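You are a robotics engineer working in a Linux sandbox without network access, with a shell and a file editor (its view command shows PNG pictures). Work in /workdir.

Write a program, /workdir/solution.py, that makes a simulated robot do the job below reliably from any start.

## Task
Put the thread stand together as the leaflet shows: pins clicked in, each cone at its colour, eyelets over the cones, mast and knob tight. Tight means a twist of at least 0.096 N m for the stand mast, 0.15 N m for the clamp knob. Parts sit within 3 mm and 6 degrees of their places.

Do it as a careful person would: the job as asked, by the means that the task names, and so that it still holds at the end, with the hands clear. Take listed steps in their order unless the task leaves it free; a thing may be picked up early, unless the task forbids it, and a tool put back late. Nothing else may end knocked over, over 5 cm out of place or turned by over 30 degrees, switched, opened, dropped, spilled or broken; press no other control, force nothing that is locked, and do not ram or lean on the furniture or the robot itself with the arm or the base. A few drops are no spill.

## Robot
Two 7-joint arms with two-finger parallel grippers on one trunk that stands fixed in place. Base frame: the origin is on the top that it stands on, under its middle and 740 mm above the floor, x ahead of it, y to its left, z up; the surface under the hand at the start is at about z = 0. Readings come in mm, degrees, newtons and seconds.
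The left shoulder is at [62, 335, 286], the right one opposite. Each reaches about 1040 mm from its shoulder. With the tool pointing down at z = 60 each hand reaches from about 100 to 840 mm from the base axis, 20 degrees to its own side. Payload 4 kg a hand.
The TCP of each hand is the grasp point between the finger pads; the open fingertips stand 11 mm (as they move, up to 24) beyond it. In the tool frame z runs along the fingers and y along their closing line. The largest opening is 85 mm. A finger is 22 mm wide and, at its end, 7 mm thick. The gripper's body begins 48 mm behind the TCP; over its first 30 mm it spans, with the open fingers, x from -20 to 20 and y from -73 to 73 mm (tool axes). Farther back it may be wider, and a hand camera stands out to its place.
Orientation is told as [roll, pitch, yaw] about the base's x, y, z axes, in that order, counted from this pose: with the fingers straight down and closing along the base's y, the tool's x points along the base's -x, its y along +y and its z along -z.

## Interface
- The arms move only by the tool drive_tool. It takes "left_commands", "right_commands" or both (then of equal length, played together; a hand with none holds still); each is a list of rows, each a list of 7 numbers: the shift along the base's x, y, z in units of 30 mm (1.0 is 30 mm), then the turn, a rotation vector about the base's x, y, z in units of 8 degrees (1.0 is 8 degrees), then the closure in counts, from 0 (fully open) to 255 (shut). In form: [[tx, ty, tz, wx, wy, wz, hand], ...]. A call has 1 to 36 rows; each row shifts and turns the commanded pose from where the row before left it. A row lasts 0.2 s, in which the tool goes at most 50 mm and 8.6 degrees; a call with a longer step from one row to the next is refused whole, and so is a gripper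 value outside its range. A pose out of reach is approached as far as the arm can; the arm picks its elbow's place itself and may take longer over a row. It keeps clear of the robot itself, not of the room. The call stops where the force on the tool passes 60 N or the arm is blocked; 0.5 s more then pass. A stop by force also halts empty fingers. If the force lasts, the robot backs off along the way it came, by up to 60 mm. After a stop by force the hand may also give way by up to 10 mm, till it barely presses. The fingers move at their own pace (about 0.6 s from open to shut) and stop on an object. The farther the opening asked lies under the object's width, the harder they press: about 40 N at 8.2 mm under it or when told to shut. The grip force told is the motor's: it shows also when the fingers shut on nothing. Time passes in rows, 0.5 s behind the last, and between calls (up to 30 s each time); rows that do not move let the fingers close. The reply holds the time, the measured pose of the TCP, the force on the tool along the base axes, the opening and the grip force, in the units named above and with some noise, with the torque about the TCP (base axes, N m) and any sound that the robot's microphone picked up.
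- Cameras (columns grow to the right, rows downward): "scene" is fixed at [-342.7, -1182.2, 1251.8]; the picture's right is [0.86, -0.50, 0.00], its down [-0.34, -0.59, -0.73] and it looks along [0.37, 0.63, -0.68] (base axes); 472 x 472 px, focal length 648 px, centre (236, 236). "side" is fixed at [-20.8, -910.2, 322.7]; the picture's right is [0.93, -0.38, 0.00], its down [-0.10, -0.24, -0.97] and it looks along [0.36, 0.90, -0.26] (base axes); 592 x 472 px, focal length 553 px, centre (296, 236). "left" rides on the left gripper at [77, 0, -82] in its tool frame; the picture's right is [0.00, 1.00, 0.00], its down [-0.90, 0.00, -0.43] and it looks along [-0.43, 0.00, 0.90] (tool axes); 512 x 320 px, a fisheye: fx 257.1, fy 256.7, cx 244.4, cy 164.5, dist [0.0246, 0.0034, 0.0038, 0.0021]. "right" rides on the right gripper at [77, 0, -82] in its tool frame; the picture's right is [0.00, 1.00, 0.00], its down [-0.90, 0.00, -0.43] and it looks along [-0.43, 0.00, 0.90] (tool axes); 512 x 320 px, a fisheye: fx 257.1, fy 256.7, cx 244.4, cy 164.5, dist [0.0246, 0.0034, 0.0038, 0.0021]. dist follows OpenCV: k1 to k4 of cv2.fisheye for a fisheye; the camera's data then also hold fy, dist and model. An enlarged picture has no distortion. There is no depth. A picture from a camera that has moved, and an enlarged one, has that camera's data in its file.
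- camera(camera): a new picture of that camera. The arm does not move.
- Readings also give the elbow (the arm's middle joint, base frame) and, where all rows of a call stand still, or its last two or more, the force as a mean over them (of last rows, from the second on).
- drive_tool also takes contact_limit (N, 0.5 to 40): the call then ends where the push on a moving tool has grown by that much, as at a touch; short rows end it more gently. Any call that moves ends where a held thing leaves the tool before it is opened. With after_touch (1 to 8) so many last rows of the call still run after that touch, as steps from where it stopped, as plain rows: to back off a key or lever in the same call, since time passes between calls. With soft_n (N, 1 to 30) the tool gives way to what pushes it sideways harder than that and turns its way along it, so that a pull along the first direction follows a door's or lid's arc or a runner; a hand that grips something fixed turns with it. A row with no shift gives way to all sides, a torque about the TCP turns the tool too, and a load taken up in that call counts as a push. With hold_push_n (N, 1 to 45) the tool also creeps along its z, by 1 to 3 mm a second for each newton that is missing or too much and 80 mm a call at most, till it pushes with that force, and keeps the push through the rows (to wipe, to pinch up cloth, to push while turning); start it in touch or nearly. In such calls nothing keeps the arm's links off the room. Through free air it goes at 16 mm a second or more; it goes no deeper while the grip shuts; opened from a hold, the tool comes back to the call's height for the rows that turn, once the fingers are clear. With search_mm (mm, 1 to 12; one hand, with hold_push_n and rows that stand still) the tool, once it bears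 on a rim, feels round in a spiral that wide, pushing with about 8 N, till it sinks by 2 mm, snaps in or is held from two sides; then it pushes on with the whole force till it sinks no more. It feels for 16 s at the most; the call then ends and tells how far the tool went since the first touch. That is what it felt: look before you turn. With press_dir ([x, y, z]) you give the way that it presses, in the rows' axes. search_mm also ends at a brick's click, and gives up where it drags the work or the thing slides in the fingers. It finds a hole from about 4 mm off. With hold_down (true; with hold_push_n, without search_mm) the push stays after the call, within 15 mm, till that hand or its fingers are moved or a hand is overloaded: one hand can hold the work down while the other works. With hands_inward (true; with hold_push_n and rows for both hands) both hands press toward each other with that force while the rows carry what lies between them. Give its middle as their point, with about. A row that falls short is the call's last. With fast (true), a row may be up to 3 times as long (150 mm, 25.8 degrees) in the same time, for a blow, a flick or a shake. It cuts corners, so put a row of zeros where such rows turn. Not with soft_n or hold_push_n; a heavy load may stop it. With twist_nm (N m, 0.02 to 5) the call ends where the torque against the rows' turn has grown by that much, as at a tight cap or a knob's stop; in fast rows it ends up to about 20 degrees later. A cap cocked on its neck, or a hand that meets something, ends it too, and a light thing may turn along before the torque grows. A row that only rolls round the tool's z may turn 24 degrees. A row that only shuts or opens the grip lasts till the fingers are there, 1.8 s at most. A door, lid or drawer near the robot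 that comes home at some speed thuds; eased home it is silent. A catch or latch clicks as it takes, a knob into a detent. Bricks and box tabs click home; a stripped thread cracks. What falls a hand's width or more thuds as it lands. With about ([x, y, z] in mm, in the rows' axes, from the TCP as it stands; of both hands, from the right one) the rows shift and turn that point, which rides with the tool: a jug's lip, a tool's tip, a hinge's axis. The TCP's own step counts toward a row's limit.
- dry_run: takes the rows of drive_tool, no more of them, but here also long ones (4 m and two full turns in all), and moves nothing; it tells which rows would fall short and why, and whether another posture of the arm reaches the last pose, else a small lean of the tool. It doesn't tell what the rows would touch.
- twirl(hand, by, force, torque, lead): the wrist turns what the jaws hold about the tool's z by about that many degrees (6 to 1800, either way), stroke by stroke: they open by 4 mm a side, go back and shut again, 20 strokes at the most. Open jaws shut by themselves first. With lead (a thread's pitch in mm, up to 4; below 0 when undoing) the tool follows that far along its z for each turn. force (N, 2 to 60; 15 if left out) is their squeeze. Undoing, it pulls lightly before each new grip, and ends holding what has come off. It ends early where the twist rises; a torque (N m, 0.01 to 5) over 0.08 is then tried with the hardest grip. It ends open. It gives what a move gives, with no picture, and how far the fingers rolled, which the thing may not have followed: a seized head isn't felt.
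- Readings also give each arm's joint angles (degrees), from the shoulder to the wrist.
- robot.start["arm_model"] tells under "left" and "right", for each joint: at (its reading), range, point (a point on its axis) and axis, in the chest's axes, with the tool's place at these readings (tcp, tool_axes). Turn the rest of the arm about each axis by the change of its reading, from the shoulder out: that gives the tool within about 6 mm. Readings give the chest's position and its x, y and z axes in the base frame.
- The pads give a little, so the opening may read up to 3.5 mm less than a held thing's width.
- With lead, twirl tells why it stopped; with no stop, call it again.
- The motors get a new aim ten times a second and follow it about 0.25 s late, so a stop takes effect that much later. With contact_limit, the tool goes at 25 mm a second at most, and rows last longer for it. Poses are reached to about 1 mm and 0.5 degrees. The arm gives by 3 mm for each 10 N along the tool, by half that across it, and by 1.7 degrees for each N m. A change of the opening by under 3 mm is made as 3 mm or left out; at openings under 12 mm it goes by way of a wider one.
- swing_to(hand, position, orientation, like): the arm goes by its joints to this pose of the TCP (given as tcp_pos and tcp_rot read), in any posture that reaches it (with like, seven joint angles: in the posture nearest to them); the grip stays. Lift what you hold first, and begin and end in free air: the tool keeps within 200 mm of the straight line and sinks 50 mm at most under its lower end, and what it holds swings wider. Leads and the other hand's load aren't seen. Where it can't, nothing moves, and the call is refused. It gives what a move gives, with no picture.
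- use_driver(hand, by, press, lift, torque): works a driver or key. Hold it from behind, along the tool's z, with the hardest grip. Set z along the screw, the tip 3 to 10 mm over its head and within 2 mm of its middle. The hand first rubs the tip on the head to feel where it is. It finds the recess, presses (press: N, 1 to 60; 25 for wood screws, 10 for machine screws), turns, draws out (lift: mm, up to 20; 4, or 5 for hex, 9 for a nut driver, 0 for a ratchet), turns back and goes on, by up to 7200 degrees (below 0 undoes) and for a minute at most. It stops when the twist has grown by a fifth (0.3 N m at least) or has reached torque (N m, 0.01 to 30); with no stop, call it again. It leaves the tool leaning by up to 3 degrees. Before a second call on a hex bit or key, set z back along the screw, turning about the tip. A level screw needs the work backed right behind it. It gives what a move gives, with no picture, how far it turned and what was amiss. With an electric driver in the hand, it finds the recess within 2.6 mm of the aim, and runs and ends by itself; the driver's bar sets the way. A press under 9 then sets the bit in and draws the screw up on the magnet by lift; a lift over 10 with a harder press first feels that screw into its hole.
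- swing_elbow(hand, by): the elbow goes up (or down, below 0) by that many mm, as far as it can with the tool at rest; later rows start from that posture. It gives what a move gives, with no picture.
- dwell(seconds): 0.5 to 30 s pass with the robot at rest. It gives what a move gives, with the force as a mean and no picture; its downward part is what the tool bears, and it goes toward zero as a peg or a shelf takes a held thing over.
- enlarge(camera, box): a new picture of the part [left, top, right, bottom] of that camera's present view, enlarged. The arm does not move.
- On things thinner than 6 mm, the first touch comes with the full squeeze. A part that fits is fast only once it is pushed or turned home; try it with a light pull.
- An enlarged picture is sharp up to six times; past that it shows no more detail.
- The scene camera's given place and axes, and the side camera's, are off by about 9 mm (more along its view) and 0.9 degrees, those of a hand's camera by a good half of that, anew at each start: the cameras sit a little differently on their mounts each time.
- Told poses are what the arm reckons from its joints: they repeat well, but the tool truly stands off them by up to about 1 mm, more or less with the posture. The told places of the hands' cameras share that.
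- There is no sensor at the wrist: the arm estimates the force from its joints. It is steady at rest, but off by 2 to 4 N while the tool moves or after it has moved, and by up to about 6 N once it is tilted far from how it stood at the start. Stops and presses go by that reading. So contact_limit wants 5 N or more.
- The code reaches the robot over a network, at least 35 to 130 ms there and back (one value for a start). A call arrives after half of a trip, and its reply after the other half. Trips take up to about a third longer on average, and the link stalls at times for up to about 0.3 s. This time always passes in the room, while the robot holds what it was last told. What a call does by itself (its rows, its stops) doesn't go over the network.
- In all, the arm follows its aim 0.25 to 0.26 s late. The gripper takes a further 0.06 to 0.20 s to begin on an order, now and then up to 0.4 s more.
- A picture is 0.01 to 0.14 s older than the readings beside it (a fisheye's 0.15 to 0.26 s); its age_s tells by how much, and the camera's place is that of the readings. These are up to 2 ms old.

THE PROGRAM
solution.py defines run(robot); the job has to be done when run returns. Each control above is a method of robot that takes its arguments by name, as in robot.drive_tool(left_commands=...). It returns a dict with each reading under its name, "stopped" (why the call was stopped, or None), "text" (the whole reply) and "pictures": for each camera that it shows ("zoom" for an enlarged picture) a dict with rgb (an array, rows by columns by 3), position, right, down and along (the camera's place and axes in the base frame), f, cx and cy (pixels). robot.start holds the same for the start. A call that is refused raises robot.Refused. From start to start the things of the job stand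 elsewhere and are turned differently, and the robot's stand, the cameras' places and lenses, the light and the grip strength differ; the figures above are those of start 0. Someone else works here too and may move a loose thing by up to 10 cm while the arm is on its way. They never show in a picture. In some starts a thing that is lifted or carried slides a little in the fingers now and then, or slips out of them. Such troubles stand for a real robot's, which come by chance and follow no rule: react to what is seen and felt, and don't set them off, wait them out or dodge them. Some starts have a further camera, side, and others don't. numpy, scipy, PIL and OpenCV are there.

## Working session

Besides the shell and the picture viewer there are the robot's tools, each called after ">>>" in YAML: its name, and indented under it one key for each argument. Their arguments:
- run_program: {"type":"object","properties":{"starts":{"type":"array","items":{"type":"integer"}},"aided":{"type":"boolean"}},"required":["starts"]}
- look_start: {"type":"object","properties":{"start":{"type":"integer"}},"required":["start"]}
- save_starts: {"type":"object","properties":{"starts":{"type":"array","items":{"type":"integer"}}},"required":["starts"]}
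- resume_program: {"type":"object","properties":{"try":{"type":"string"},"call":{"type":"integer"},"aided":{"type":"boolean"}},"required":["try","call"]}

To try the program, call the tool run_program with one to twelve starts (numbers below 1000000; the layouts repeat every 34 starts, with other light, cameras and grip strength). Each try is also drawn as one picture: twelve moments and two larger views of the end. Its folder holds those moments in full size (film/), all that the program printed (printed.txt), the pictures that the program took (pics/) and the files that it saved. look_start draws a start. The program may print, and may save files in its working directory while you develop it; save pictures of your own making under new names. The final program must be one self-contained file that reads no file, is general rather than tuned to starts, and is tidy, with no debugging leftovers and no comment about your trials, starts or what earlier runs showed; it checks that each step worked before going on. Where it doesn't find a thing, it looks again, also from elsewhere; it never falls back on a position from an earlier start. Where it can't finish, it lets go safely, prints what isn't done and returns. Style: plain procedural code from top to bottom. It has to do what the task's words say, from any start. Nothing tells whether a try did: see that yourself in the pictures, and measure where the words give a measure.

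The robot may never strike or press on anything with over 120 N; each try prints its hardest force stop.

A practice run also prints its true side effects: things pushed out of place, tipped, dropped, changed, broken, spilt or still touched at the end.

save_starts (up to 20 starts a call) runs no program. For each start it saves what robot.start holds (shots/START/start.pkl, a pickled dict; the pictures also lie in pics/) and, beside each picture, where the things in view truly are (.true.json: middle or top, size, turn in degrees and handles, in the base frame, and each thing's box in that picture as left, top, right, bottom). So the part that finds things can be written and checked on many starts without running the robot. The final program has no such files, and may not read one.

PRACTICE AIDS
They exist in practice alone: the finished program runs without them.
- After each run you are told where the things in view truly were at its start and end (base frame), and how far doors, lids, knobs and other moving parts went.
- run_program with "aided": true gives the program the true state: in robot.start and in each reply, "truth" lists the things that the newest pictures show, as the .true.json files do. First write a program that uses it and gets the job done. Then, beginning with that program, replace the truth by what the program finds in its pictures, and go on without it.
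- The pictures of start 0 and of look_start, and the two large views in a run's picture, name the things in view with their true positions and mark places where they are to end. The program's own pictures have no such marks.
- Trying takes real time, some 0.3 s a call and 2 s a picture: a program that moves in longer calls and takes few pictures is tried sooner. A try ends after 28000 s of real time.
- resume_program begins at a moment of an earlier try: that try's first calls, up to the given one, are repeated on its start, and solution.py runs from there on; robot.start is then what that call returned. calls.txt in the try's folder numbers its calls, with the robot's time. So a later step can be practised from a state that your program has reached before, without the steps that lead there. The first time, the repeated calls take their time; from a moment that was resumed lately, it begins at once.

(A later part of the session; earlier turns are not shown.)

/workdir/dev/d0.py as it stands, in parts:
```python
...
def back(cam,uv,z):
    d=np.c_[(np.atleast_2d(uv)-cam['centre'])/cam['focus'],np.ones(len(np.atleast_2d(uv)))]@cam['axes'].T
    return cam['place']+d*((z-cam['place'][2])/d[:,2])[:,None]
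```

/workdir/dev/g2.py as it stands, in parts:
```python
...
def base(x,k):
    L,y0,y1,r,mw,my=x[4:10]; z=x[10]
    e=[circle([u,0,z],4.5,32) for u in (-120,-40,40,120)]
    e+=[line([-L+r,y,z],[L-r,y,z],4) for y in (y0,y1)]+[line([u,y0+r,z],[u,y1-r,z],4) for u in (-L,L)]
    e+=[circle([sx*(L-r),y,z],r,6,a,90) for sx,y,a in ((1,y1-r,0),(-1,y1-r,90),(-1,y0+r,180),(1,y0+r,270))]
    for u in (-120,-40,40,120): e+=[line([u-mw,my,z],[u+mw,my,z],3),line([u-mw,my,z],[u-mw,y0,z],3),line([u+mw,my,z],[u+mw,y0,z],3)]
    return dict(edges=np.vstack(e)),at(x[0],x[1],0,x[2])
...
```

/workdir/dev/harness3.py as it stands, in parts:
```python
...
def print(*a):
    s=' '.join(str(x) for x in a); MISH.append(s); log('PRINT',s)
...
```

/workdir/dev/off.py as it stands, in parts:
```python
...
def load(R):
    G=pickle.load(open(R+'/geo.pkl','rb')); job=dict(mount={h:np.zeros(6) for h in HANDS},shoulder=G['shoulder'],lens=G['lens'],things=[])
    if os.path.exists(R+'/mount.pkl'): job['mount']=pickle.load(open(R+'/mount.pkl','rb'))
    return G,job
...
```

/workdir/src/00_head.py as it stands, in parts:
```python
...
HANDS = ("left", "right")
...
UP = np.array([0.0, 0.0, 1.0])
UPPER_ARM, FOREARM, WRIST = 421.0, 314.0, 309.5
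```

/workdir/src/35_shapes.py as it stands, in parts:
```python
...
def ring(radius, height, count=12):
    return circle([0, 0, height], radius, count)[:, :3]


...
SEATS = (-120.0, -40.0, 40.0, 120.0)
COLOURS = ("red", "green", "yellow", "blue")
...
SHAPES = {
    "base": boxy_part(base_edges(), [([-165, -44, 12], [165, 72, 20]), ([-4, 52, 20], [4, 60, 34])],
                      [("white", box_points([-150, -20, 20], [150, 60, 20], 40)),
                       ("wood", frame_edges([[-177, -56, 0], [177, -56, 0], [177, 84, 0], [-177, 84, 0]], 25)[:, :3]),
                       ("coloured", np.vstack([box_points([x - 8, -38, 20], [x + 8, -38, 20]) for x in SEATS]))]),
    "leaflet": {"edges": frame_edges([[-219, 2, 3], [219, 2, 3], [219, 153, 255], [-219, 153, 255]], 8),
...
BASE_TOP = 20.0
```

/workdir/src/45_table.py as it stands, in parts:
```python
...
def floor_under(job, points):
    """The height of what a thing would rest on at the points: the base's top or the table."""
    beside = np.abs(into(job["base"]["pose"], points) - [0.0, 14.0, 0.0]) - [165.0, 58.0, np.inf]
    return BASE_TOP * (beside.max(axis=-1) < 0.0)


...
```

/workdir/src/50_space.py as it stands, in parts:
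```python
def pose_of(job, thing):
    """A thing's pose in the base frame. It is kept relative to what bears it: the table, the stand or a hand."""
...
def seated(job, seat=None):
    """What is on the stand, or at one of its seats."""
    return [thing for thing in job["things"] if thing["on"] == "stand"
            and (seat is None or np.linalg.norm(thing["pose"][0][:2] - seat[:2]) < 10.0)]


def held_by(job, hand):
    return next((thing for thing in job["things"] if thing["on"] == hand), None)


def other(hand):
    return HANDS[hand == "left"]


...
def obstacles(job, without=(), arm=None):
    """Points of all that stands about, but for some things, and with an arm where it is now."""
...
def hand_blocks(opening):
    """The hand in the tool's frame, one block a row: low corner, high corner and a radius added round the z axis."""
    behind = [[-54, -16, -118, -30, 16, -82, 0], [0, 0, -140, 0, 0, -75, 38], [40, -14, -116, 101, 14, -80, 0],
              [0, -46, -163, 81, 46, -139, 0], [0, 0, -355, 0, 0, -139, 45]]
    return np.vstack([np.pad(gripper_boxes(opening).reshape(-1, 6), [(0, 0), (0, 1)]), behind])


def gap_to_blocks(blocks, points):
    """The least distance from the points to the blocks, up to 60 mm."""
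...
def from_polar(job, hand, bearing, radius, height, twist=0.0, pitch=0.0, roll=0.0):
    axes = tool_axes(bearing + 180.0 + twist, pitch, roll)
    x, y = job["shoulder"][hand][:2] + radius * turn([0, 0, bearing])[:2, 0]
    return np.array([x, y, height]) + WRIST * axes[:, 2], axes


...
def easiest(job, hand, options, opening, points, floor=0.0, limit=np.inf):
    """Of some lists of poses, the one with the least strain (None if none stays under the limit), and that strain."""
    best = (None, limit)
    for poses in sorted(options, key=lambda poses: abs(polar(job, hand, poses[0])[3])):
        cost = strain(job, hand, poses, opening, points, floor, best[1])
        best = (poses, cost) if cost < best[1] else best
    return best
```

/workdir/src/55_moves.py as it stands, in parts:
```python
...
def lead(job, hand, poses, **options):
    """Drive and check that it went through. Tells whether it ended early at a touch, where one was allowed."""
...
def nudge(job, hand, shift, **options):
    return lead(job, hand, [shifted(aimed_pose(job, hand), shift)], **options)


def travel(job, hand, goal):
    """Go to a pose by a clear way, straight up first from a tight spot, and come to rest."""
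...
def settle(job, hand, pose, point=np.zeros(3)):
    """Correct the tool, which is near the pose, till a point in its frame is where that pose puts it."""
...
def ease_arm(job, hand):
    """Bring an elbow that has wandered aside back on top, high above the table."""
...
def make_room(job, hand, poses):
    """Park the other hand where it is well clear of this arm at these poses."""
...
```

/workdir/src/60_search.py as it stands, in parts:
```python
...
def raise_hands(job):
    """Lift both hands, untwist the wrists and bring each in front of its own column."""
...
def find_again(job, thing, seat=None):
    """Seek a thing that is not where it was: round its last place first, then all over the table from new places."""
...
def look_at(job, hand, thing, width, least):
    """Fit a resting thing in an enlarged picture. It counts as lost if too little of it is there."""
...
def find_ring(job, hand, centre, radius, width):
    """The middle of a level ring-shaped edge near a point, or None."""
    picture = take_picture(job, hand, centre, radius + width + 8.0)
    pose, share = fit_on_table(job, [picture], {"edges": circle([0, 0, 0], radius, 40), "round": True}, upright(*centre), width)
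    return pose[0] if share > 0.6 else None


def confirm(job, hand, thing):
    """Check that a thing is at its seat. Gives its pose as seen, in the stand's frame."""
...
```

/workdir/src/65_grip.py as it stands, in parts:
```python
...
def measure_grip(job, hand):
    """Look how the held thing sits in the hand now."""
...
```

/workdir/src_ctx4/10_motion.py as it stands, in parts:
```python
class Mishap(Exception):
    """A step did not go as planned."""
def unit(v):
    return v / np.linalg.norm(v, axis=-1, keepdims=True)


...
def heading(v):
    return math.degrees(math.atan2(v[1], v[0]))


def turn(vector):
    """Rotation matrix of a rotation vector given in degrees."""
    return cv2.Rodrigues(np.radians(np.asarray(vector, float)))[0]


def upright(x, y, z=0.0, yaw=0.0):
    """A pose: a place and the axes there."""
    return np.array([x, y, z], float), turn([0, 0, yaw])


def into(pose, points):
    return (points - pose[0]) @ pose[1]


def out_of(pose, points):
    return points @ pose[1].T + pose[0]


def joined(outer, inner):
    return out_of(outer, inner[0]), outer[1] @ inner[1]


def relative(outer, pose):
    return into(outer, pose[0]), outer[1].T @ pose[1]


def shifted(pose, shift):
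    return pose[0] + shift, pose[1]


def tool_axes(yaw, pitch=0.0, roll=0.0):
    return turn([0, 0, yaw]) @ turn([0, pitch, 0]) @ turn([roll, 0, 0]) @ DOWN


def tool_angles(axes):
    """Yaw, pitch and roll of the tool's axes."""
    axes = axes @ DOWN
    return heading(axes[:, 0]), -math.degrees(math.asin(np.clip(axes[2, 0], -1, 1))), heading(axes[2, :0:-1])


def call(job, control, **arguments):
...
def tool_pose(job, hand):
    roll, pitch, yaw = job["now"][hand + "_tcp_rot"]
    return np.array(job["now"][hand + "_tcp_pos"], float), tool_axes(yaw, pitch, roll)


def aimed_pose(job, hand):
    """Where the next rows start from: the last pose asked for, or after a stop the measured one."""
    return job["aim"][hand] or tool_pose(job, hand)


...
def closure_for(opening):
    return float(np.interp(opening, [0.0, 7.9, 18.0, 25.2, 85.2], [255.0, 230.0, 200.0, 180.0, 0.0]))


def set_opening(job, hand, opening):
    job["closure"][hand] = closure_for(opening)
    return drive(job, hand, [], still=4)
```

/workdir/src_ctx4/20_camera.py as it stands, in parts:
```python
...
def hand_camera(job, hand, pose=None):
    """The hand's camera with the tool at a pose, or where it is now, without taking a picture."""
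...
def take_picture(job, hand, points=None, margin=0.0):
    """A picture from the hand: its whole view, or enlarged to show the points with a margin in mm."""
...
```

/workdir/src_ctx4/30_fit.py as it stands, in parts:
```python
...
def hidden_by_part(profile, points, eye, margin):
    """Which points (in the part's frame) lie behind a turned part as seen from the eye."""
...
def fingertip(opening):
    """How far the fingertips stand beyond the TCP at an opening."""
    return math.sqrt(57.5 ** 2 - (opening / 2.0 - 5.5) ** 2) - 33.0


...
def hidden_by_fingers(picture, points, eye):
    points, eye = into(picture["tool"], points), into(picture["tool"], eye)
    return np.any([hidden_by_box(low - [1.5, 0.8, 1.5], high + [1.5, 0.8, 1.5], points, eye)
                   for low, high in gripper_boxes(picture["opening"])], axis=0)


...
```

```bash
cd /workdir && cat > src/68_plan.py <<'E'


def grip_of(thing):
    return GRIPS[thing["kind"].split()[-1]]


def held_as(thing, tool):
    """A resting thing's pose in the tool's frame. A pin's ends are alike: the one nearer the hand counts as its top."""
    grip = relative(tool, thing["pose"])
    return joined(grip, (100.0 * UP, turn([180, 0, 0]))) if thing["kind"] == "pin" and grip[1][2, 2] > 0.0 else grip


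def level_pitch(grip):
    """The pitch of the tool at which what it holds stands upright."""
    return heading([-grip[1][2, 2], grip[1][0, 2]])


def holding_pose(target, grip):
    """The tool's pose that brings a thing, held at the grip's pose in the tool's frame, to the target."""
    axes = target[1] @ grip[1].T
    return target[0] - axes @ grip[0], axes


def grasp_pose(point, depth, width, yaw, pitch):
    """The tool's pose that pinches a point with the fingertips some depth under it. Leaning, it uses their low corner."""
    axes, lean = tool_axes(yaw, pitch), math.radians(abs(pitch))
    inward = min(11.0, depth / max(2.0 * math.sin(lean), 1e-6))
    contact = [-np.sign(pitch) * (11.0 - inward), 0.0, fingertip(width) - (depth - inward * math.sin(lean)) / math.cos(lean)]
    return point - axes @ contact, axes


def pick_options(job, thing, pitch):
    """Ways to take a thing, in groups that hold it alike, each with the floor under the fingers.

    A way is the tool's pose in the grip, lifted, and on the approach."""
    grip, shape, pose = grip_of(thing), SHAPES[thing["kind"]], pose_of(job, thing)
    standing, bearing = pose[1][2, 2] > 0.8, heading(pose[1][:, 2 if "round" in shape else 1])
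    yaw_groups = [np.arange(0.0, 360.0, 15.0)] if "round" in shape and abs(pose[1][2, 2]) > 0.99 else [[bearing], [bearing + 180.0]]
    groups = []
    for contact, yaws in itertools.product([grip["contact"]] if standing else grip["lying"], yaw_groups):
        point = out_of(pose, np.array([0.0, grip["aside"], contact]))
        floor = floor_under(job, point)
        depth = min(grip["depth"], point[2] - floor - 1.5) if standing else min(14.0, point[2] - floor - 0.5)
        grasps = [grasp_pose(point, depth, grip["width"], yaw, pitch) for yaw in yaws]
        if depth > 2.0 and gap_to_blocks(hand_blocks(grip["open"]), into(grasps[0], out_of(pose, shape["solid"]))) > 2.0:
            groups.append((floor, [[grasp, shifted(grasp, LIFT * UP), *(shifted(grasp, 32.0 * UP - back * grasp[1][:, 2]) for back in (0, 35, 70))]
                                   for grasp in grasps]))
    return groups


def shortfall(thing, grip, seat):
    """How far above its seat a thing must be let go, so that the pin through it does not meet the hand."""
    pin = SHAPES["pin"]["solid"] + [0, 0, 5.0 - seat[2]] if grip_of(thing)["entry"] == PIN_TOP else np.zeros((0, 3))
    return next(short for short in np.arange(0.0, 200.0) if gap_to_blocks(hand_blocks(85.0), out_of(grip, pin - short * UP)) > 3.0)


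def seat_options(job, thing, grip, seat):
    """Ways to seat a held thing: for each the tool's pose as it lets go, as the thing enters, and above the whole stand."""
    target, entry = joined(job["base"]["pose"], upright(*seat)), grip_of(thing)["entry"]
    above = max(entry, *(part["pose"][0][2] + SHAPES[part["kind"]]["blocks"][:, 5].max() for part in seated(job) + [job["base"]]))
    rises = (shortfall(thing, grip, seat), entry - seat[2] + HOVER, above - seat[2] + 35.0)
    yaws = np.arange(0.0, 360.0, 15.0) if "round" in SHAPES[thing["kind"]] else [0.0]
    poses = [holding_pose((target[0], turn([0, 0, yaw]) @ target[1]), grip) for yaw in yaws]
    return [[shifted(pose, rise * UP) for rise in rises] for pose in poses]


def table_options(job, hand, thing, grip, pitch):
    """Ways to put a held thing down on a free spot of the table: for each the tool's pose there and above."""
    taken, options = cKDTree(obstacles(job, [thing])[:, :2]), []
    spots = np.array([from_polar(job, hand, bearing, radius, WRIST)[0] for bearing in range(-60, 61, 10) for radius in range(280, 561, 40)])
    room = np.min([taken.query(spots[:, :2])[0].clip(max=140.0), *(level - spots @ normal - 40.0 for normal, level in job["walls"])], axis=0)
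    for spot_at in spots[np.argsort(0.05 * np.linalg.norm(spots - pose_of(job, thing)[0], axis=1) - room)[:12:3]]:
        for yaw in np.arange(0.0, 360.0, 30.0):
            axes = tool_axes(yaw, pitch)
            solid = out_of(grip, SHAPES[thing["kind"]]["solid"]) @ axes.T
            place = spot_at - np.r_[solid[:, :2].mean(axis=0), solid[:, 2].min()]
            if taken.query((solid + place)[::3, :2])[0].min() > 25.0:
                options.append([(place, axes), (place + LIFT * UP, axes)])
    return options


def lean_cost(pitch):
    return 5.0 * (abs(pitch) > 3.0) + 0.4 * abs(pitch) + (pitch / 12.0) ** 2 + 0.15 * max(0.0, -pitch)


def plan_place(job, hand, thing, grip, seat, limit=np.inf):
    """The best way (or None) to bring a held thing to its seat or, with no seat, to the table, and the strain of that.

    On the table it is to stand as nearly upright as the hand can turn it, but a rod that was lying is laid down again."""
    pitch = level = level_pitch(grip)
    rod, opening = thing["kind"] in RODS, grip_of(thing)["open"] - 4.0
    if seat is None:
        pitch = level - 90.0 * np.sign(level) if rod and abs(level) > 20.0 else np.clip(level, -45.0, 65.0)
        cost = lean_cost(pitch) + 3.0 * abs(level - pitch) * (not rod)
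    else:
        cost = lean_cost(level) + (0.0 if abs(level) < grip_of(thing)["lean"] + 4.0 else 60.0 if rod and abs(level) < 72.0 else np.inf)
    if cost >= limit:
        return None, np.inf
    if seat is None:
        poses, more = easiest(job, hand, table_options(job, hand, thing, grip, pitch), opening, obstacles(job, [thing]), 0.0, limit - cost)
    else:
        points = obstacles(job, [thing, job["base"]] + seated(job, seat))
        poses, more = easiest(job, hand, seat_options(job, thing, grip, seat), opening, points, BASE_TOP, limit - cost)
    return poses, cost + more


def plan(job, thing, seat):
    """The least strain with which a thing is taken and placed, and the hand and the two ways for that."""
    best = (np.inf, None, None, None)
    if seat is not None and thing["kind"] not in RODS and thing["pose"][1][2, 2] < 0.8:
        return best
    points = {0.0: obstacles(job, [thing]), BASE_TOP: obstacles(job, [thing, job["base"]])}
    for pitch in sorted(np.arange(-70.0, 71.0, 5.0), key=lean_cost):
        cost = lean_cost(pitch)
        for (floor, group), hand in itertools.product(pick_options(job, thing, pitch) if cost < best[0] else [], HANDS):
            picking, more = easiest(job, hand, group, grip_of(thing)["open"], points[floor], floor, best[0] - cost)
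            placing, last = plan_place(job, hand, thing, held_as(thing, picking[0]), seat, best[0] - cost - more) if picking else (None, 0.0)
            if placing:
                best = (cost + more + last, hand, picking, placing)
    return best


PIN_TOP, HOVER, LIFT = 105.0, 3.5, 95.0
RODS = ("pin", "mast")
GRIPS = {kind: dict(zip(("contact", "depth", "aside", "lying", "width", "open", "shut", "lean", "entry", "ring", "dip"), values)) for kind, values in {
    "pin": (82.0, 18.5, 0.0, (30.0, 44.0, 56.0, 70.0), 8.0, 28.0, 0.0, 15.0, BASE_TOP, 4.5, 8.0),
    "pad": (6.5, 5.0, 0.0, (4.5,), 53.5, 74.0, 52.2, 40.0, PIN_TOP, 3.0, 5.5),
    "insert": (12.0, 6.0, 0.0, (10.0,), 34.0, 54.0, 0.0, 40.0, PIN_TOP, 3.0, 8.0),
    "cone": (58.0, 6.0, 0.0, (42.0, 56.0), 46.8, 68.0, 0.0, 40.0, PIN_TOP, None, 8.0),
    "mast": (180.0, 22.4, 0.0, (120.0, 150.0), 16.0, 36.0, 0.0, 0.0, 34.0, 3.0, 7.0),
    "bar": (6.0, 4.5, -24.3, (5.0,), 14.0, 36.0, 0.0, 30.0, 242.0, 2.1, 8.0),
    "knob": (10.0, 6.5, 0.0, (8.0,), 25.6, 48.0, 0.0, 0.0, 242.0, 2.1, 5.0)}.items()}
E
cat > src/70_handle.py <<'E'


def close_on(job, hand, thing):
    """Shut the fingers. Tells whether they have met a thing of the right width; if not, they open again."""
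    grip = grip_of(thing)
    reply = set_opening(job, hand, grip["shut"])
    if abs(reply[hand + "_opening"] - grip["width"]) < 3.0 + 0.12 * grip["width"] and reply[hand + "_gripper_force"] > 0.7:
        return True
    set_opening(job, hand, grip["open"])
    return False


def pick(job, hand, thing, poses):
    """Take a thing, with a look at it from afar and one from close by, and lift it clear."""
    was, least = thing["pose"], 0.45 if thing["pose"][1][2, 2] > 0.999 else 0.3
    job["closure"][hand] = closure_for(grip_of(thing)["open"])
    travel(job, hand, poses[-1])
    for width, rises in ((4.0 if thing["on"] == "rack" else 9.0, (32.0, 12.0)), (2.5, (12.0, 0.0))):
        look_at(job, hand, thing, width, least)
        grasp = joined(thing["pose"], relative(was, poses[0]))
        touched = lead(job, hand, [shifted(grasp, rise * UP) for rise in rises], step=5.0, still=REST, contact_limit=8.0)
        if touched and tool_pose(job, hand)[0][2] > grasp[0][2] + 2.0:
            break
        settle(job, hand, shifted(grasp, rises[-1] * UP + touched * UP))
    place, axes = held_as(thing, tool_pose(job, hand))
    if tool_pose(job, hand)[0][2] > grasp[0][2] + 2.5 or not close_on(job, hand, thing):
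        thing["on"] = None
        job["shunned"][hand].append(grasp)
        nudge(job, hand, 60.0 * UP, step=15.0)
        raise Mishap(f"the fingers did not get round the {thing['kind']}")
    thing.update(on=hand, pose=(place * [1, 0, 1], axes))
    nudge(job, hand, 32.0 * UP, step=6.0)
    lead(job, hand, [shifted(grasp, LIFT * UP)], step=20.0, still=2)
    measure_grip(job, hand)


def put_down(job, hand):
    """Set the held thing down on a free spot of the table, where it has to be sought afresh."""
    thing = held_by(job, hand)
    for _ in range(2):
        poses, _ = plan_place(job, hand, thing, thing["pose"], None)
        if poses is None:
            raise Mishap(f"there is no place to put the {thing['kind']} down")
        make_room(job, hand, poses)
        travel(job, hand, poses[-1])
        measure_grip(job, hand)
    lead(job, hand, [shifted(poses[0], -2.0 * UP)], step=4.0, still=1, contact_limit=6.0)
    thing.update(pose=pose_of(job, thing), on=None)
    set_opening(job, hand, grip_of(thing)["open"])
    lead(job, hand, [poses[-1]], step=10.0)


def step_aside(job, hand, thing, over, centre):
    """A shift from the pose over a point, away from the camera's side, after which nothing in the hand hides that point."""
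    shape, toward = SHAPES[thing["kind"]], unit(over[1][:, 0] * [1, 1, 0])
    extent, points = (shape["solid"] @ joined(over, thing["pose"])[1].T @ toward).max(), centre + ring(8.0, 0.0)
    for distance in np.arange(11.0, 60.0, 5.0):
        tool = shifted(over, 6.0 * UP - (extent + distance) * toward)
        eye, held = hand_camera(job, hand, tool)["place"], joined(tool, thing["pose"])
        hidden = hidden_by_fingers({"tool": tool, "opening": job["now"][hand + "_opening"]}, points, eye).any()
        if not hidden and not ("round" in shape and hidden_by_part(shape["profile"], into(held, points), into(held, eye), 1.0).any()):
            break
    return tool[0] - over[0]


def bring_over(job, hand, thing, seat):
    """Carry the held thing to its seat, and measure the seat and the grip. Gives the thing's pose as it meets the entry."""
    grip = grip_of(thing)
    poses, _ = plan_place(job, hand, thing, thing["pose"], seat)
    planned = relative(job["base"]["pose"], joined(poses[-1], thing["pose"]))
    make_room(job, hand, poses)
    travel(job, hand, poses[-1])
    look_at(job, hand, job["base"], 9.0, 0.4)
    measure_grip(job, hand)
    entry = joined(job["base"]["pose"], (np.r_[seat[:2], grip["entry"]], planned[1]))
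    high = holding_pose(joined(job["base"]["pose"], planned), thing["pose"])
    if not grip["ring"]:
        lead(job, hand, [high], step=15.0)
        return entry
    over = holding_pose(shifted(entry, HOVER * UP), thing["pose"])
    beside = step_aside(job, hand, thing, over, entry[0])
    lead(job, hand, [shifted(high, beside), shifted(over, beside)], step=20.0, still=REST)
    found = find_ring(job, hand, entry[0], grip["ring"], 4.0)
    entry = entry if found is None else (found, entry[1])
    lead(job, hand, [holding_pose(shifted(entry, (HOVER + 6.0) * UP), thing["pose"])], step=15.0)
    return entry


def thread_on(job, hand, thing, entry):
    """Lower the held thing till it has entered. Where it meets a rim, try gently a little to the side."""
    for aside in np.vstack([np.zeros(3), ring(1.5, 0, 3), -ring(1.5, 0, 3), ring(3.0, 0, 8)]):
        start = holding_pose(shifted(entry, aside + HOVER * UP), thing["pose"])
        lead(job, hand, [start], step=10.0, still=2)
        settle(job, hand, start, thing["pose"][0])
        nudge(job, hand, -(HOVER + grip_of(thing)["dip"]) * UP, step=1.0, still=2, contact_limit=5.0)
        if thing["kind"] == "pad":
            measure_grip(job, hand)
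        sunk = entry[0][2] - pose_of(job, thing)[0][2]
        if sunk > 3.0:
            return
        nudge(job, hand, (sunk + HOVER) * UP)
        if thing["kind"] == "pad" and thing["pose"][0][2] < 2.0:
            put_down(job, hand)
            break
    raise Mishap(f"the {thing['kind']} does not go on")


def let_go(job, hand, thing, seat):
    """Open the fingers round a seated thing and draw them up clear of it."""
    thing.update(on="stand", pose=upright(*seat))
    nudge(job, hand, max(0.0, tool_pose(job, hand)[0][2] - aimed_pose(job, hand)[0][2]) * UP, contact_limit=40.0)
    set_opening(job, hand, grip_of(thing)["open"] - 4.0)
    top = max(grip_of(thing)["entry"], seat[2] + SHAPES[thing["kind"]]["blocks"][:, 5].max())
    nudge(job, hand, (top + 60.0 - aimed_pose(job, hand)[0][2]) * UP, step=15.0, still=REST)


def reach_in(job, hands, options, opening, without):
    """Bring the handiest of some empty hands to a pose at the stand, after a look at the base.

    Each option lists that pose and the approach to it. Gives the hand and the option's poses as corrected."""
    choices = [(*easiest(job, hand, options, opening, obstacles(job, without, None if len(hands) > 1 else other(hand)), BASE_TOP), hand) for hand in hands]
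    poses, _, hand = min(choices, key=lambda entry: entry[1])
    if poses is None:
        raise Mishap("no hand gets to its place at the stand")
    if len(hands) > 1:
        ease_arm(job, hand)
        make_room(job, hand, poses)
    job["closure"][hand], was = closure_for(opening), job["base"]["pose"]
    travel(job, hand, poses[-1])
    look_at(job, hand, job["base"], 6.0, 0.3)
    poses = [joined(job["base"]["pose"], relative(was, pose)) for pose in poses]
    if lead(job, hand, poses[::-1], step=5.0, still=2, contact_limit=8.0):
        job["shunned"][hand].append(poses[0])
        raise Mishap(f"the {hand} hand met something at the stand")
    settle(job, hand, poses[0])
    return hand, poses
E
cat > src/80_steps.py <<'E'


def part_at(job, kind, seat):
    return next((thing for thing in seated(job, seat) if thing["kind"] == kind), None)


def take_part(job, kind, seat):
    """Get a part of a kind into a hand so that it can go to its seat, if need be by way of a better spot on the table.

    Gives that part, or the one that turns out to be at the seat already."""
    for _ in range(4):
        if job["base"]["on"] is None:
            find_again(job, job["base"])
        parts = [thing for thing in job["things"] if thing["kind"] == kind and thing["on"] != "stand"]
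        for thing in parts:
            if thing["on"] in HANDS and plan_place(job, thing["on"], thing, thing["pose"], seat)[0]:
                return thing
            if thing["on"] in HANDS:
                put_down(job, thing["on"])
            if thing["on"] is None and (thing["pose"] is not None or all(part["on"] is None for part in parts)):
                find_again(job, thing, seat)
        if part_at(job, kind, seat):
            return part_at(job, kind, seat)
        for goal in (seat, None):
            _, hand, picking, placing, thing = min(((*plan(job, thing, goal), thing) for thing in parts if thing["on"]), key=lambda entry: entry[0])
            if hand:
                break
        else:
            raise Mishap(f"no hand can take the {kind}")
        ease_arm(job, hand)
        make_room(job, hand, picking + placing)
        pick(job, hand, thing, picking)
        if goal is None:
            put_down(job, hand)
    raise Mishap(f"the {kind} cannot be brought to its seat")


def fetch(job, kind, seat):
    """Start a part of a kind into its seat. Gives the hand that still holds it (None if it was there before) and the part."""
    thing = part_at(job, kind, seat) or take_part(job, kind, seat)
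    if thing["on"] == "stand":
        return None, thing
    hand = thing["on"]
    entry = bring_over(job, hand, thing, seat)
    job["heard"] = ""
    thread_on(job, hand, thing, entry)
    return hand, thing


def push_home(job, hand, lowest):
    """Press down in short pushes till a click is heard, the push is hard, or the tool is at its lowest. Tells of the click."""
    for _ in range(24):
        if "snap" in job["heard"] or job["now"][hand + "_force"][2] > 50.0 or tool_pose(job, hand)[0][2] < lowest:
            break
        nudge(job, hand, -3.0 * UP, step=1.0, contact_limit=30.0)
    if "snap" in job["heard"]:
        nudge(job, hand, -1.5 * UP, step=1.0, contact_limit=30.0)
    return "snap" in job["heard"]


def click_pin(job, seat):
    """Push a pin in as it is held; if it does not click so, press on its top with the shut fingertips."""
    hand, pin = fetch(job, "pin", seat)
    if hand:
        pin["fast"] = push_home(job, hand, 55.0)
        let_go(job, hand, pin, seat)
    if pin.get("fast"):
        return
    home = out_of(job["base"]["pose"], np.r_[seat[:2], PIN_TOP + fingertip(0.0)])
    options = [[(home + rise * UP, tool_axes(yaw)) for rise in (9.0, 80.0)] for yaw in np.arange(0.0, 360.0, 15.0)]
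    hand, poses = reach_in(job, HANDS, options, 0.0, [pin])
    job["heard"] = ""
    clicked = push_home(job, hand, poses[0][0][2] - 14.0)
    above_home = tool_pose(job, hand)[0][2] - poses[0][0][2] + 9.0
    lead(job, hand, [poses[-1]], step=15.0)
    pin["fast"] = clicked or abs(above_home) < 1.5
    if not pin["fast"] and above_home < 0.0:
        pin.update(pose=pose_of(job, pin), on=None)
    if not pin["fast"]:
        raise Mishap("the pin does not click in")


def stack_part(job, kind, seat):
    """Lower a pad, an insert or a cone along its pin, which may lean a little, and let it go."""
    hand, thing = fetch(job, kind, seat)
    if hand:
        foot, now = out_of(job["base"]["pose"], seat + shortfall(thing, thing["pose"], seat) * UP), pose_of(job, thing)[0]
        share = np.interp(foot[2], [0.0, PIN_TOP], [0.7, 0.0])
        nudge(job, hand, (foot - now) * [share, share, 1.0], step=5.0, still=1, contact_limit=6.0)
        let_go(job, hand, thing, seat)
        confirm(job, hand, thing)


def hold_screw(job, kind, seat):
    """Have a screwed part on its thread and a hand squarely round it, taking it anew if need be. Gives the hand and the part."""
    hand, thing = fetch(job, kind, seat)
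    grip, resting = grip_of(thing), seat + SCREWS[kind]["thread"] * UP
    if hand:
        nudge(job, hand, -6.0 * UP, step=1.0, contact_limit=6.0)
        slid = thing["pose"][0][2] - (grip["contact"] - grip["depth"] + fingertip(grip["width"]))
        if abs(level_pitch(thing["pose"])) < 2.0 and abs(slid) < 4.0:
            thing.update(on="stand", pose=upright(*resting))
            return hand, thing
        let_go(job, hand, thing, resting)
    if not thing.get("fast"):
        thing["pose"] = upright(*resting)
    hand, _ = reach_in(job, HANDS, [way[:2] for way in pick_options(job, thing, 0.0)[0][1]], grip["open"], seated(job, seat))
    if not close_on(job, hand, thing):
        thing.update(pose=pose_of(job, thing), on=None)
        raise Mishap(f"the {kind} is not on its thread")
    return hand, thing


def twirl(job, hand, thing, by):
    screw = SCREWS[thing["kind"]]
    reply = call(job, "twirl", hand=hand, by=by, force=20, torque=screw["torque"] * (1.0 if by > 0 else 2.0), lead=math.copysign(screw["lead"], by))
    job["aim"][hand], job["closure"][hand] = None, closure_for(reply[hand + "_opening"])
    thing["turned"] = thing.get("turned", 0.0) + math.copysign(reply["fingers rolled"], by)
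    return reply["stopped"] or ""


def screw_tight(job, hand, thing):
    """Turn a part till the twist has risen to its torque, and try again if that comes before the end of its thread."""
    screw, early = SCREWS[thing["kind"]], 0
    for _ in range(8):
        stopped = twirl(job, hand, thing, 900)
        early += "torque" in stopped
        if "torque" in stopped and (thing["turned"] > 330.0 * screw["thread"] / screw["lead"] or early == 3):
            thing["fast"] = True
            return
        if stopped and "torque" not in stopped:
            break
    raise Mishap(f"the {thing['kind']} does not get tight")


def screw_mast(job, seat):
    hand, mast = hold_screw(job, "mast", seat)
    screw_tight(job, hand, mast)
    let_go(job, hand, mast, seat)


def measure_bar(job, hand, bar):
    """How far the guide bar is turned from its place over the cones, in degrees."""
    look_at(job, hand, job["base"], 6.0, 0.3)
    askew = heading(confirm(job, hand, bar)[1][:, 0])
    bar["pose"] = upright(*bar["pose"][0], askew)
    return askew


def lay_bar(job, seat):
    hand, bar = fetch(job, "bar", seat)
    if hand:
        nudge(job, hand, (out_of(job["base"]["pose"], seat)[2] - 1.0 - pose_of(job, bar)[0][2]) * UP, step=2.0, contact_limit=6.0)
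        let_go(job, hand, bar, seat)
        measure_bar(job, hand, bar)


def fork_options(bar):
    """Ways to straddle an end of the guide bar with the fingers: for each the tool's pose at the bar and drawn back."""
    options = []
    for end, pitch in itertools.product((-1, 1), (-50.0, -45.0, -55.0, -40.0, -60.0)):
        axes = bar[1] @ tool_axes(90.0 + 90.0 * end, pitch)
        pose = (out_of(bar, np.array([80.0 * end, -42.65, -7.0])) - axes @ [11.0, 0.0, fingertip(FORK)], axes)
        options.append([pose, shifted(pose, 45.0 * UP - 20.0 * axes[:, 2])])
    return options


def clamp_bar(job, seat):
    """Tighten the knob while the other hand keeps the guide bar from turning with it, and see that the bar is square."""
    hand, knob = hold_screw(job, "knob", seat)
    bar, helper = part_at(job, "bar", seat), other(hand)
    job["shunned"][hand].append(tool_pose(job, hand))
    _, poses = reach_in(job, [helper], fork_options(pose_of(job, bar)), FORK + 24.0, seated(job, seat))
    set_opening(job, helper, FORK)
    if knob.get("fast"):
        twirl(job, hand, knob, -90)
    was, bar["pose"] = pose_of(job, bar), upright(*bar["pose"][0], bar.get("allowance", 0.0))
    poses = [joined(pose_of(job, bar), relative(was, pose)) for pose in poses]
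    lead(job, helper, poses[:1], step=2.0, still=2, contact_limit=8.0)
    screw_tight(job, hand, knob)
    set_opening(job, helper, FORK + 24.0)
    lead(job, helper, poses[1:], step=10.0)
    let_go(job, hand, knob, seat)
    make_room(job, hand, [tool_pose(job, hand)])
    askew = measure_bar(job, hand, bar)
    bar["allowance"] = float(np.clip(bar.get("allowance", 0.0) - askew, -4.0, 4.0))
    if abs(askew) > 1.5:
        raise Mishap(f"the guide bar is {askew:.1f} degrees askew")


def steps(job):
    """The leaflet's steps in their order: what each is called, what does it and with which arguments."""
    marks = list(zip(job["colours"], SEATS))
    return ([(f"the pin at the {colour} mark", click_pin, [np.array([x, 0, 5.0])]) for colour, x in marks]
            + [(f"the {kind} at the {colour} mark", stack_part, [kind, np.array([x, 0, z])])
               for kind, z in (("pad", BASE_TOP), ("insert", 29.0)) for colour, x in marks]
            + [(f"the {colour} cone", stack_part, [colour + " cone", np.array([x, 0, 29.0])]) for colour, x in marks]
            + [(f"the {name}", action, [np.array([0, 56.0, z])])
               for name, action, z in (("mast", screw_mast, BASE_TOP), ("guide bar", lay_bar, 220.0), ("knob", clamp_bar, 230.0))])


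def new_job(robot):
    start = robot.start
    kinds = ["base", "leaflet", "rack", "bar", *(colour + " cone" for colour in COLOURS), *["pad"] * 4, *["insert"] * 4, "knob", *["pin"] * 4, "mast"]
    things = [{"kind": kind, "on": None, "pose": None} for kind in kinds]
    job = {"robot": robot, "now": start, "things": things, "base": things[0], "walls": [], "heard": "", "overviews": 0,
           "aim": {hand: None for hand in HANDS}, "closure": {hand: 0.0 for hand in HANDS}, "shunned": {hand: [] for hand in HANDS},
           "mount": {hand: np.zeros(6) for hand in HANDS}, "shoulder": {}, "mirror": {}, "lens": {}}
    for hand in HANDS:
        points = start["arm_model"][hand]["point"]
        job["shoulder"][hand] = np.array([*points[0][:2], points[1][2]]) + start["chest position"]
        job["mirror"][hand] = np.where(np.arange(7) % 2, 1.0, -np.sign(start["arm_model"][hand]["axis"][0][2]))
        job["lens"][hand] = take_picture(job, hand)
    return job


def loosen_grips(job):
    """Open fingers that carry nothing but are still shut, so that they take nothing along."""
    for hand in HANDS:
        if not held_by(job, hand) and (job["now"][hand + "_gripper_force"] > 0.7 or job["now"][hand + "_opening"] < 20.0):
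            set_opening(job, hand, min(85.0, job["now"][hand + "_opening"] + 20.0))


def attempt(job, name, action, arguments, tries=6):
    """Do a step, and go on from where it stands when something goes wrong. Tells whether it is done."""
    job["shunned"] = {hand: [] for hand in HANDS}
    for _ in range(tries):
        try:
            loosen_grips(job)
            action(job, *arguments)
            return True
        except Mishap as mishap:
            print(f"{name}: {mishap}")
    return False


def park(job, hand):
    """Put down whatever is still held and take the hand well clear."""
    if held_by(job, hand):
        put_down(job, hand)
    home = from_polar(job, hand, 0.0, 290.0, 780.0)
    make_room(job, hand, [home])
    travel(job, hand, home)


def run(robot):
    job = new_job(robot)
    raise_hands(job)
    if not any(attempt(job, "the first look", survey, [variant], 1) for variant in range(3)):
        print("not done: any of it, for the parts were not found")
        return
    work = steps(job)
    while work and attempt(job, *work[0]):
        work.pop(0)
    for hand in HANDS:
        attempt(job, "clearing the hands", park, [hand], 3)
    if work:
        print("not done:", ", ".join(name for name, _, _ in work))


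FORK = 12.8
SCREWS = {"mast": {"thread": 4.6, "lead": 1.25, "torque": 0.15}, "knob": {"thread": 5.3, "lead": 1.0, "torque": 0.23}}
E
cat > dev/t8.py <<'E'
exec(open('/workdir/dev/off.py').read())
# planner on the surveyed layouts of batch 024/025
for R in sys.argv[1:]:
    fs=sorted(glob.glob(f'/workdir/runs/{R}/job*.pkl')); job=pickle.load(open(fs[1],'rb')) 
    if not any(t['on'] for t in job['things']): continue
    job.update(shunned={h:[] for h in HANDS},colours=COLOURS); out=[]; t0=time.time()
    for name,action,args in steps(job):
        kind=args[0] if len(args)==2 else {'click_pin':'pin','screw_mast':'mast','lay_bar':'bar','clamp_bar':'knob'}[action.__name__]; seat=args[-1]
        for goal in (seat,None):
            plans=[(*plan(job,t,goal),t) for t in job['things'] if t['kind']==kind and t['on'] in('table','rack')]
            if not plans: break
            c,h,pk,pl,t=min(plans,key=lambda e:e[0])
            if h: break
        if not plans: out.append(kind[:3]+' LOST'); continue
        out.append(f"{kind[:3]} {'T'*(goal is None)}{h and h[0]}{c:.0f}"+(f"p{tool_angles(pk[0][1])[1]:.0f}" if h and abs(tool_angles(pk[0][1])[1])>1 else '')); t.update(on='stand',pose=upright(*seat))
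    stand=seated(job,np.array([0,56.])); bar=joined(job['base']['pose'],upright(0,56,220)); out.append(str([round(float(easiest(job,h,fork_options(bar),FORK+24,obstacles(job,stand),20)[1]),0) for h in HANDS]))
    print(R[-7:],' '.join(out),round(time.time()-t0))
E
(python3 dev/t8.py 024_start{1,3,4,6,7} > /tmp/a.txt 2>&1 & python3 dev/t8.py 024_start{8,10,11,12,13} > /tmp/b.txt 2>&1; wait; cat /tmp/a.txt /tmp/b.txt)
```

```text
_start1 pin r9 pin r6 pin r4 pin r20 pad l19 pad l42 pad r53 pad l55 ins l13 ins l17 ins l35p-5 ins l63p-30 red l4 gre l24p-5 yel r33 blu l2 mas r1 bar r9 kno r3 [10.0, 14.0] 17
_start3 pin r3 pin r3 pin r4 pin r21 pad r1 pad r2 pad r27p-10 pad r35p-10 ins l2 ins r18 ins r19 ins r46 red l1 gre l0 yel l6 blu l3 mas r0 bar r2 kno r1 [11.0, 11.0] 10
_start4 pin r11 pin r7 pin r4 pin r20 pad r9 pad r6 pad r15 pad r68p-30 ins l21p-5 ins l3 ins l1 ins r40p10 red l5 gre l2 yel l3 blu l1 mas r3 bar l8 kno l21 [13.0, 10.0] 12
_start6 pin r7 pin r5 pin r4 pin r21 pad r8 pad l13 pad l20 pad l67p-15 ins l14 ins l15 ins r19 ins l38p-10 red l3 gre l2 yel l21p-5 blu l24p-5 mas r0 bar r2 kno r2 [12.0, 14.0] 12
_start7 pin l7 pin r4 pin r3 pin r19 pad l6 pad r9 pad l17 pad r28p-5 ins l9 ins l8 ins r23 ins l28p-10 red l3 gre l2 yel l7 blu l0 mas r3 bar l1 kno r4 [7.0, 14.0] 8
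_start8 pin r3 pin r3 pin r4 pin r21 pad r8 pad l12 pad r31 pad r34 ins l3 ins r13 ins r40 ins r63p10 red l1 gre l0 yel l4 blu l2 mas r0 bar r2 kno Tr35p-15 [11.0, 10.0] 14
start10 pin r4 pin r1 pin r7 pin r24 pad r5 pad l38 pad r75p-25 pad LOST ins l4 ins l13 ins l21 ins r23 red l0 gre l1 yel l9 blu r12 mas r0 bar r3 kno r1 [14.0, 5.0] 8
start11 pin r15 pin r9 pin r6 pin r22 pad r14 pad l6 pad r5 pad l53p-10 ins r21 ins l7 ins r20 ins r39 red l18 gre l6 yel l5 blu l3 mas r13 bar r13 kno r16 [4.0, 92.0] 14
start12 pin r3 pin r3 pin r4 pin r21 pad r6 pad r8 pad l15 pad l43 ins l3 ins l2 ins r8 ins r18 red l1 gre l1 yel l36p-15 blu l2 mas r0 bar l2 kno r1 [11.0, 10.0] 7
start13 pin r4 pin r3 pin r3 pin r20 pad r2 pad r1 pad l19 pad r23 ins l2 ins l7 ins l7 ins r37 red l5 gre l1 yel l2 blu l1 mas r1 bar l1 kno r1 [10.0, 11.0] 7
```

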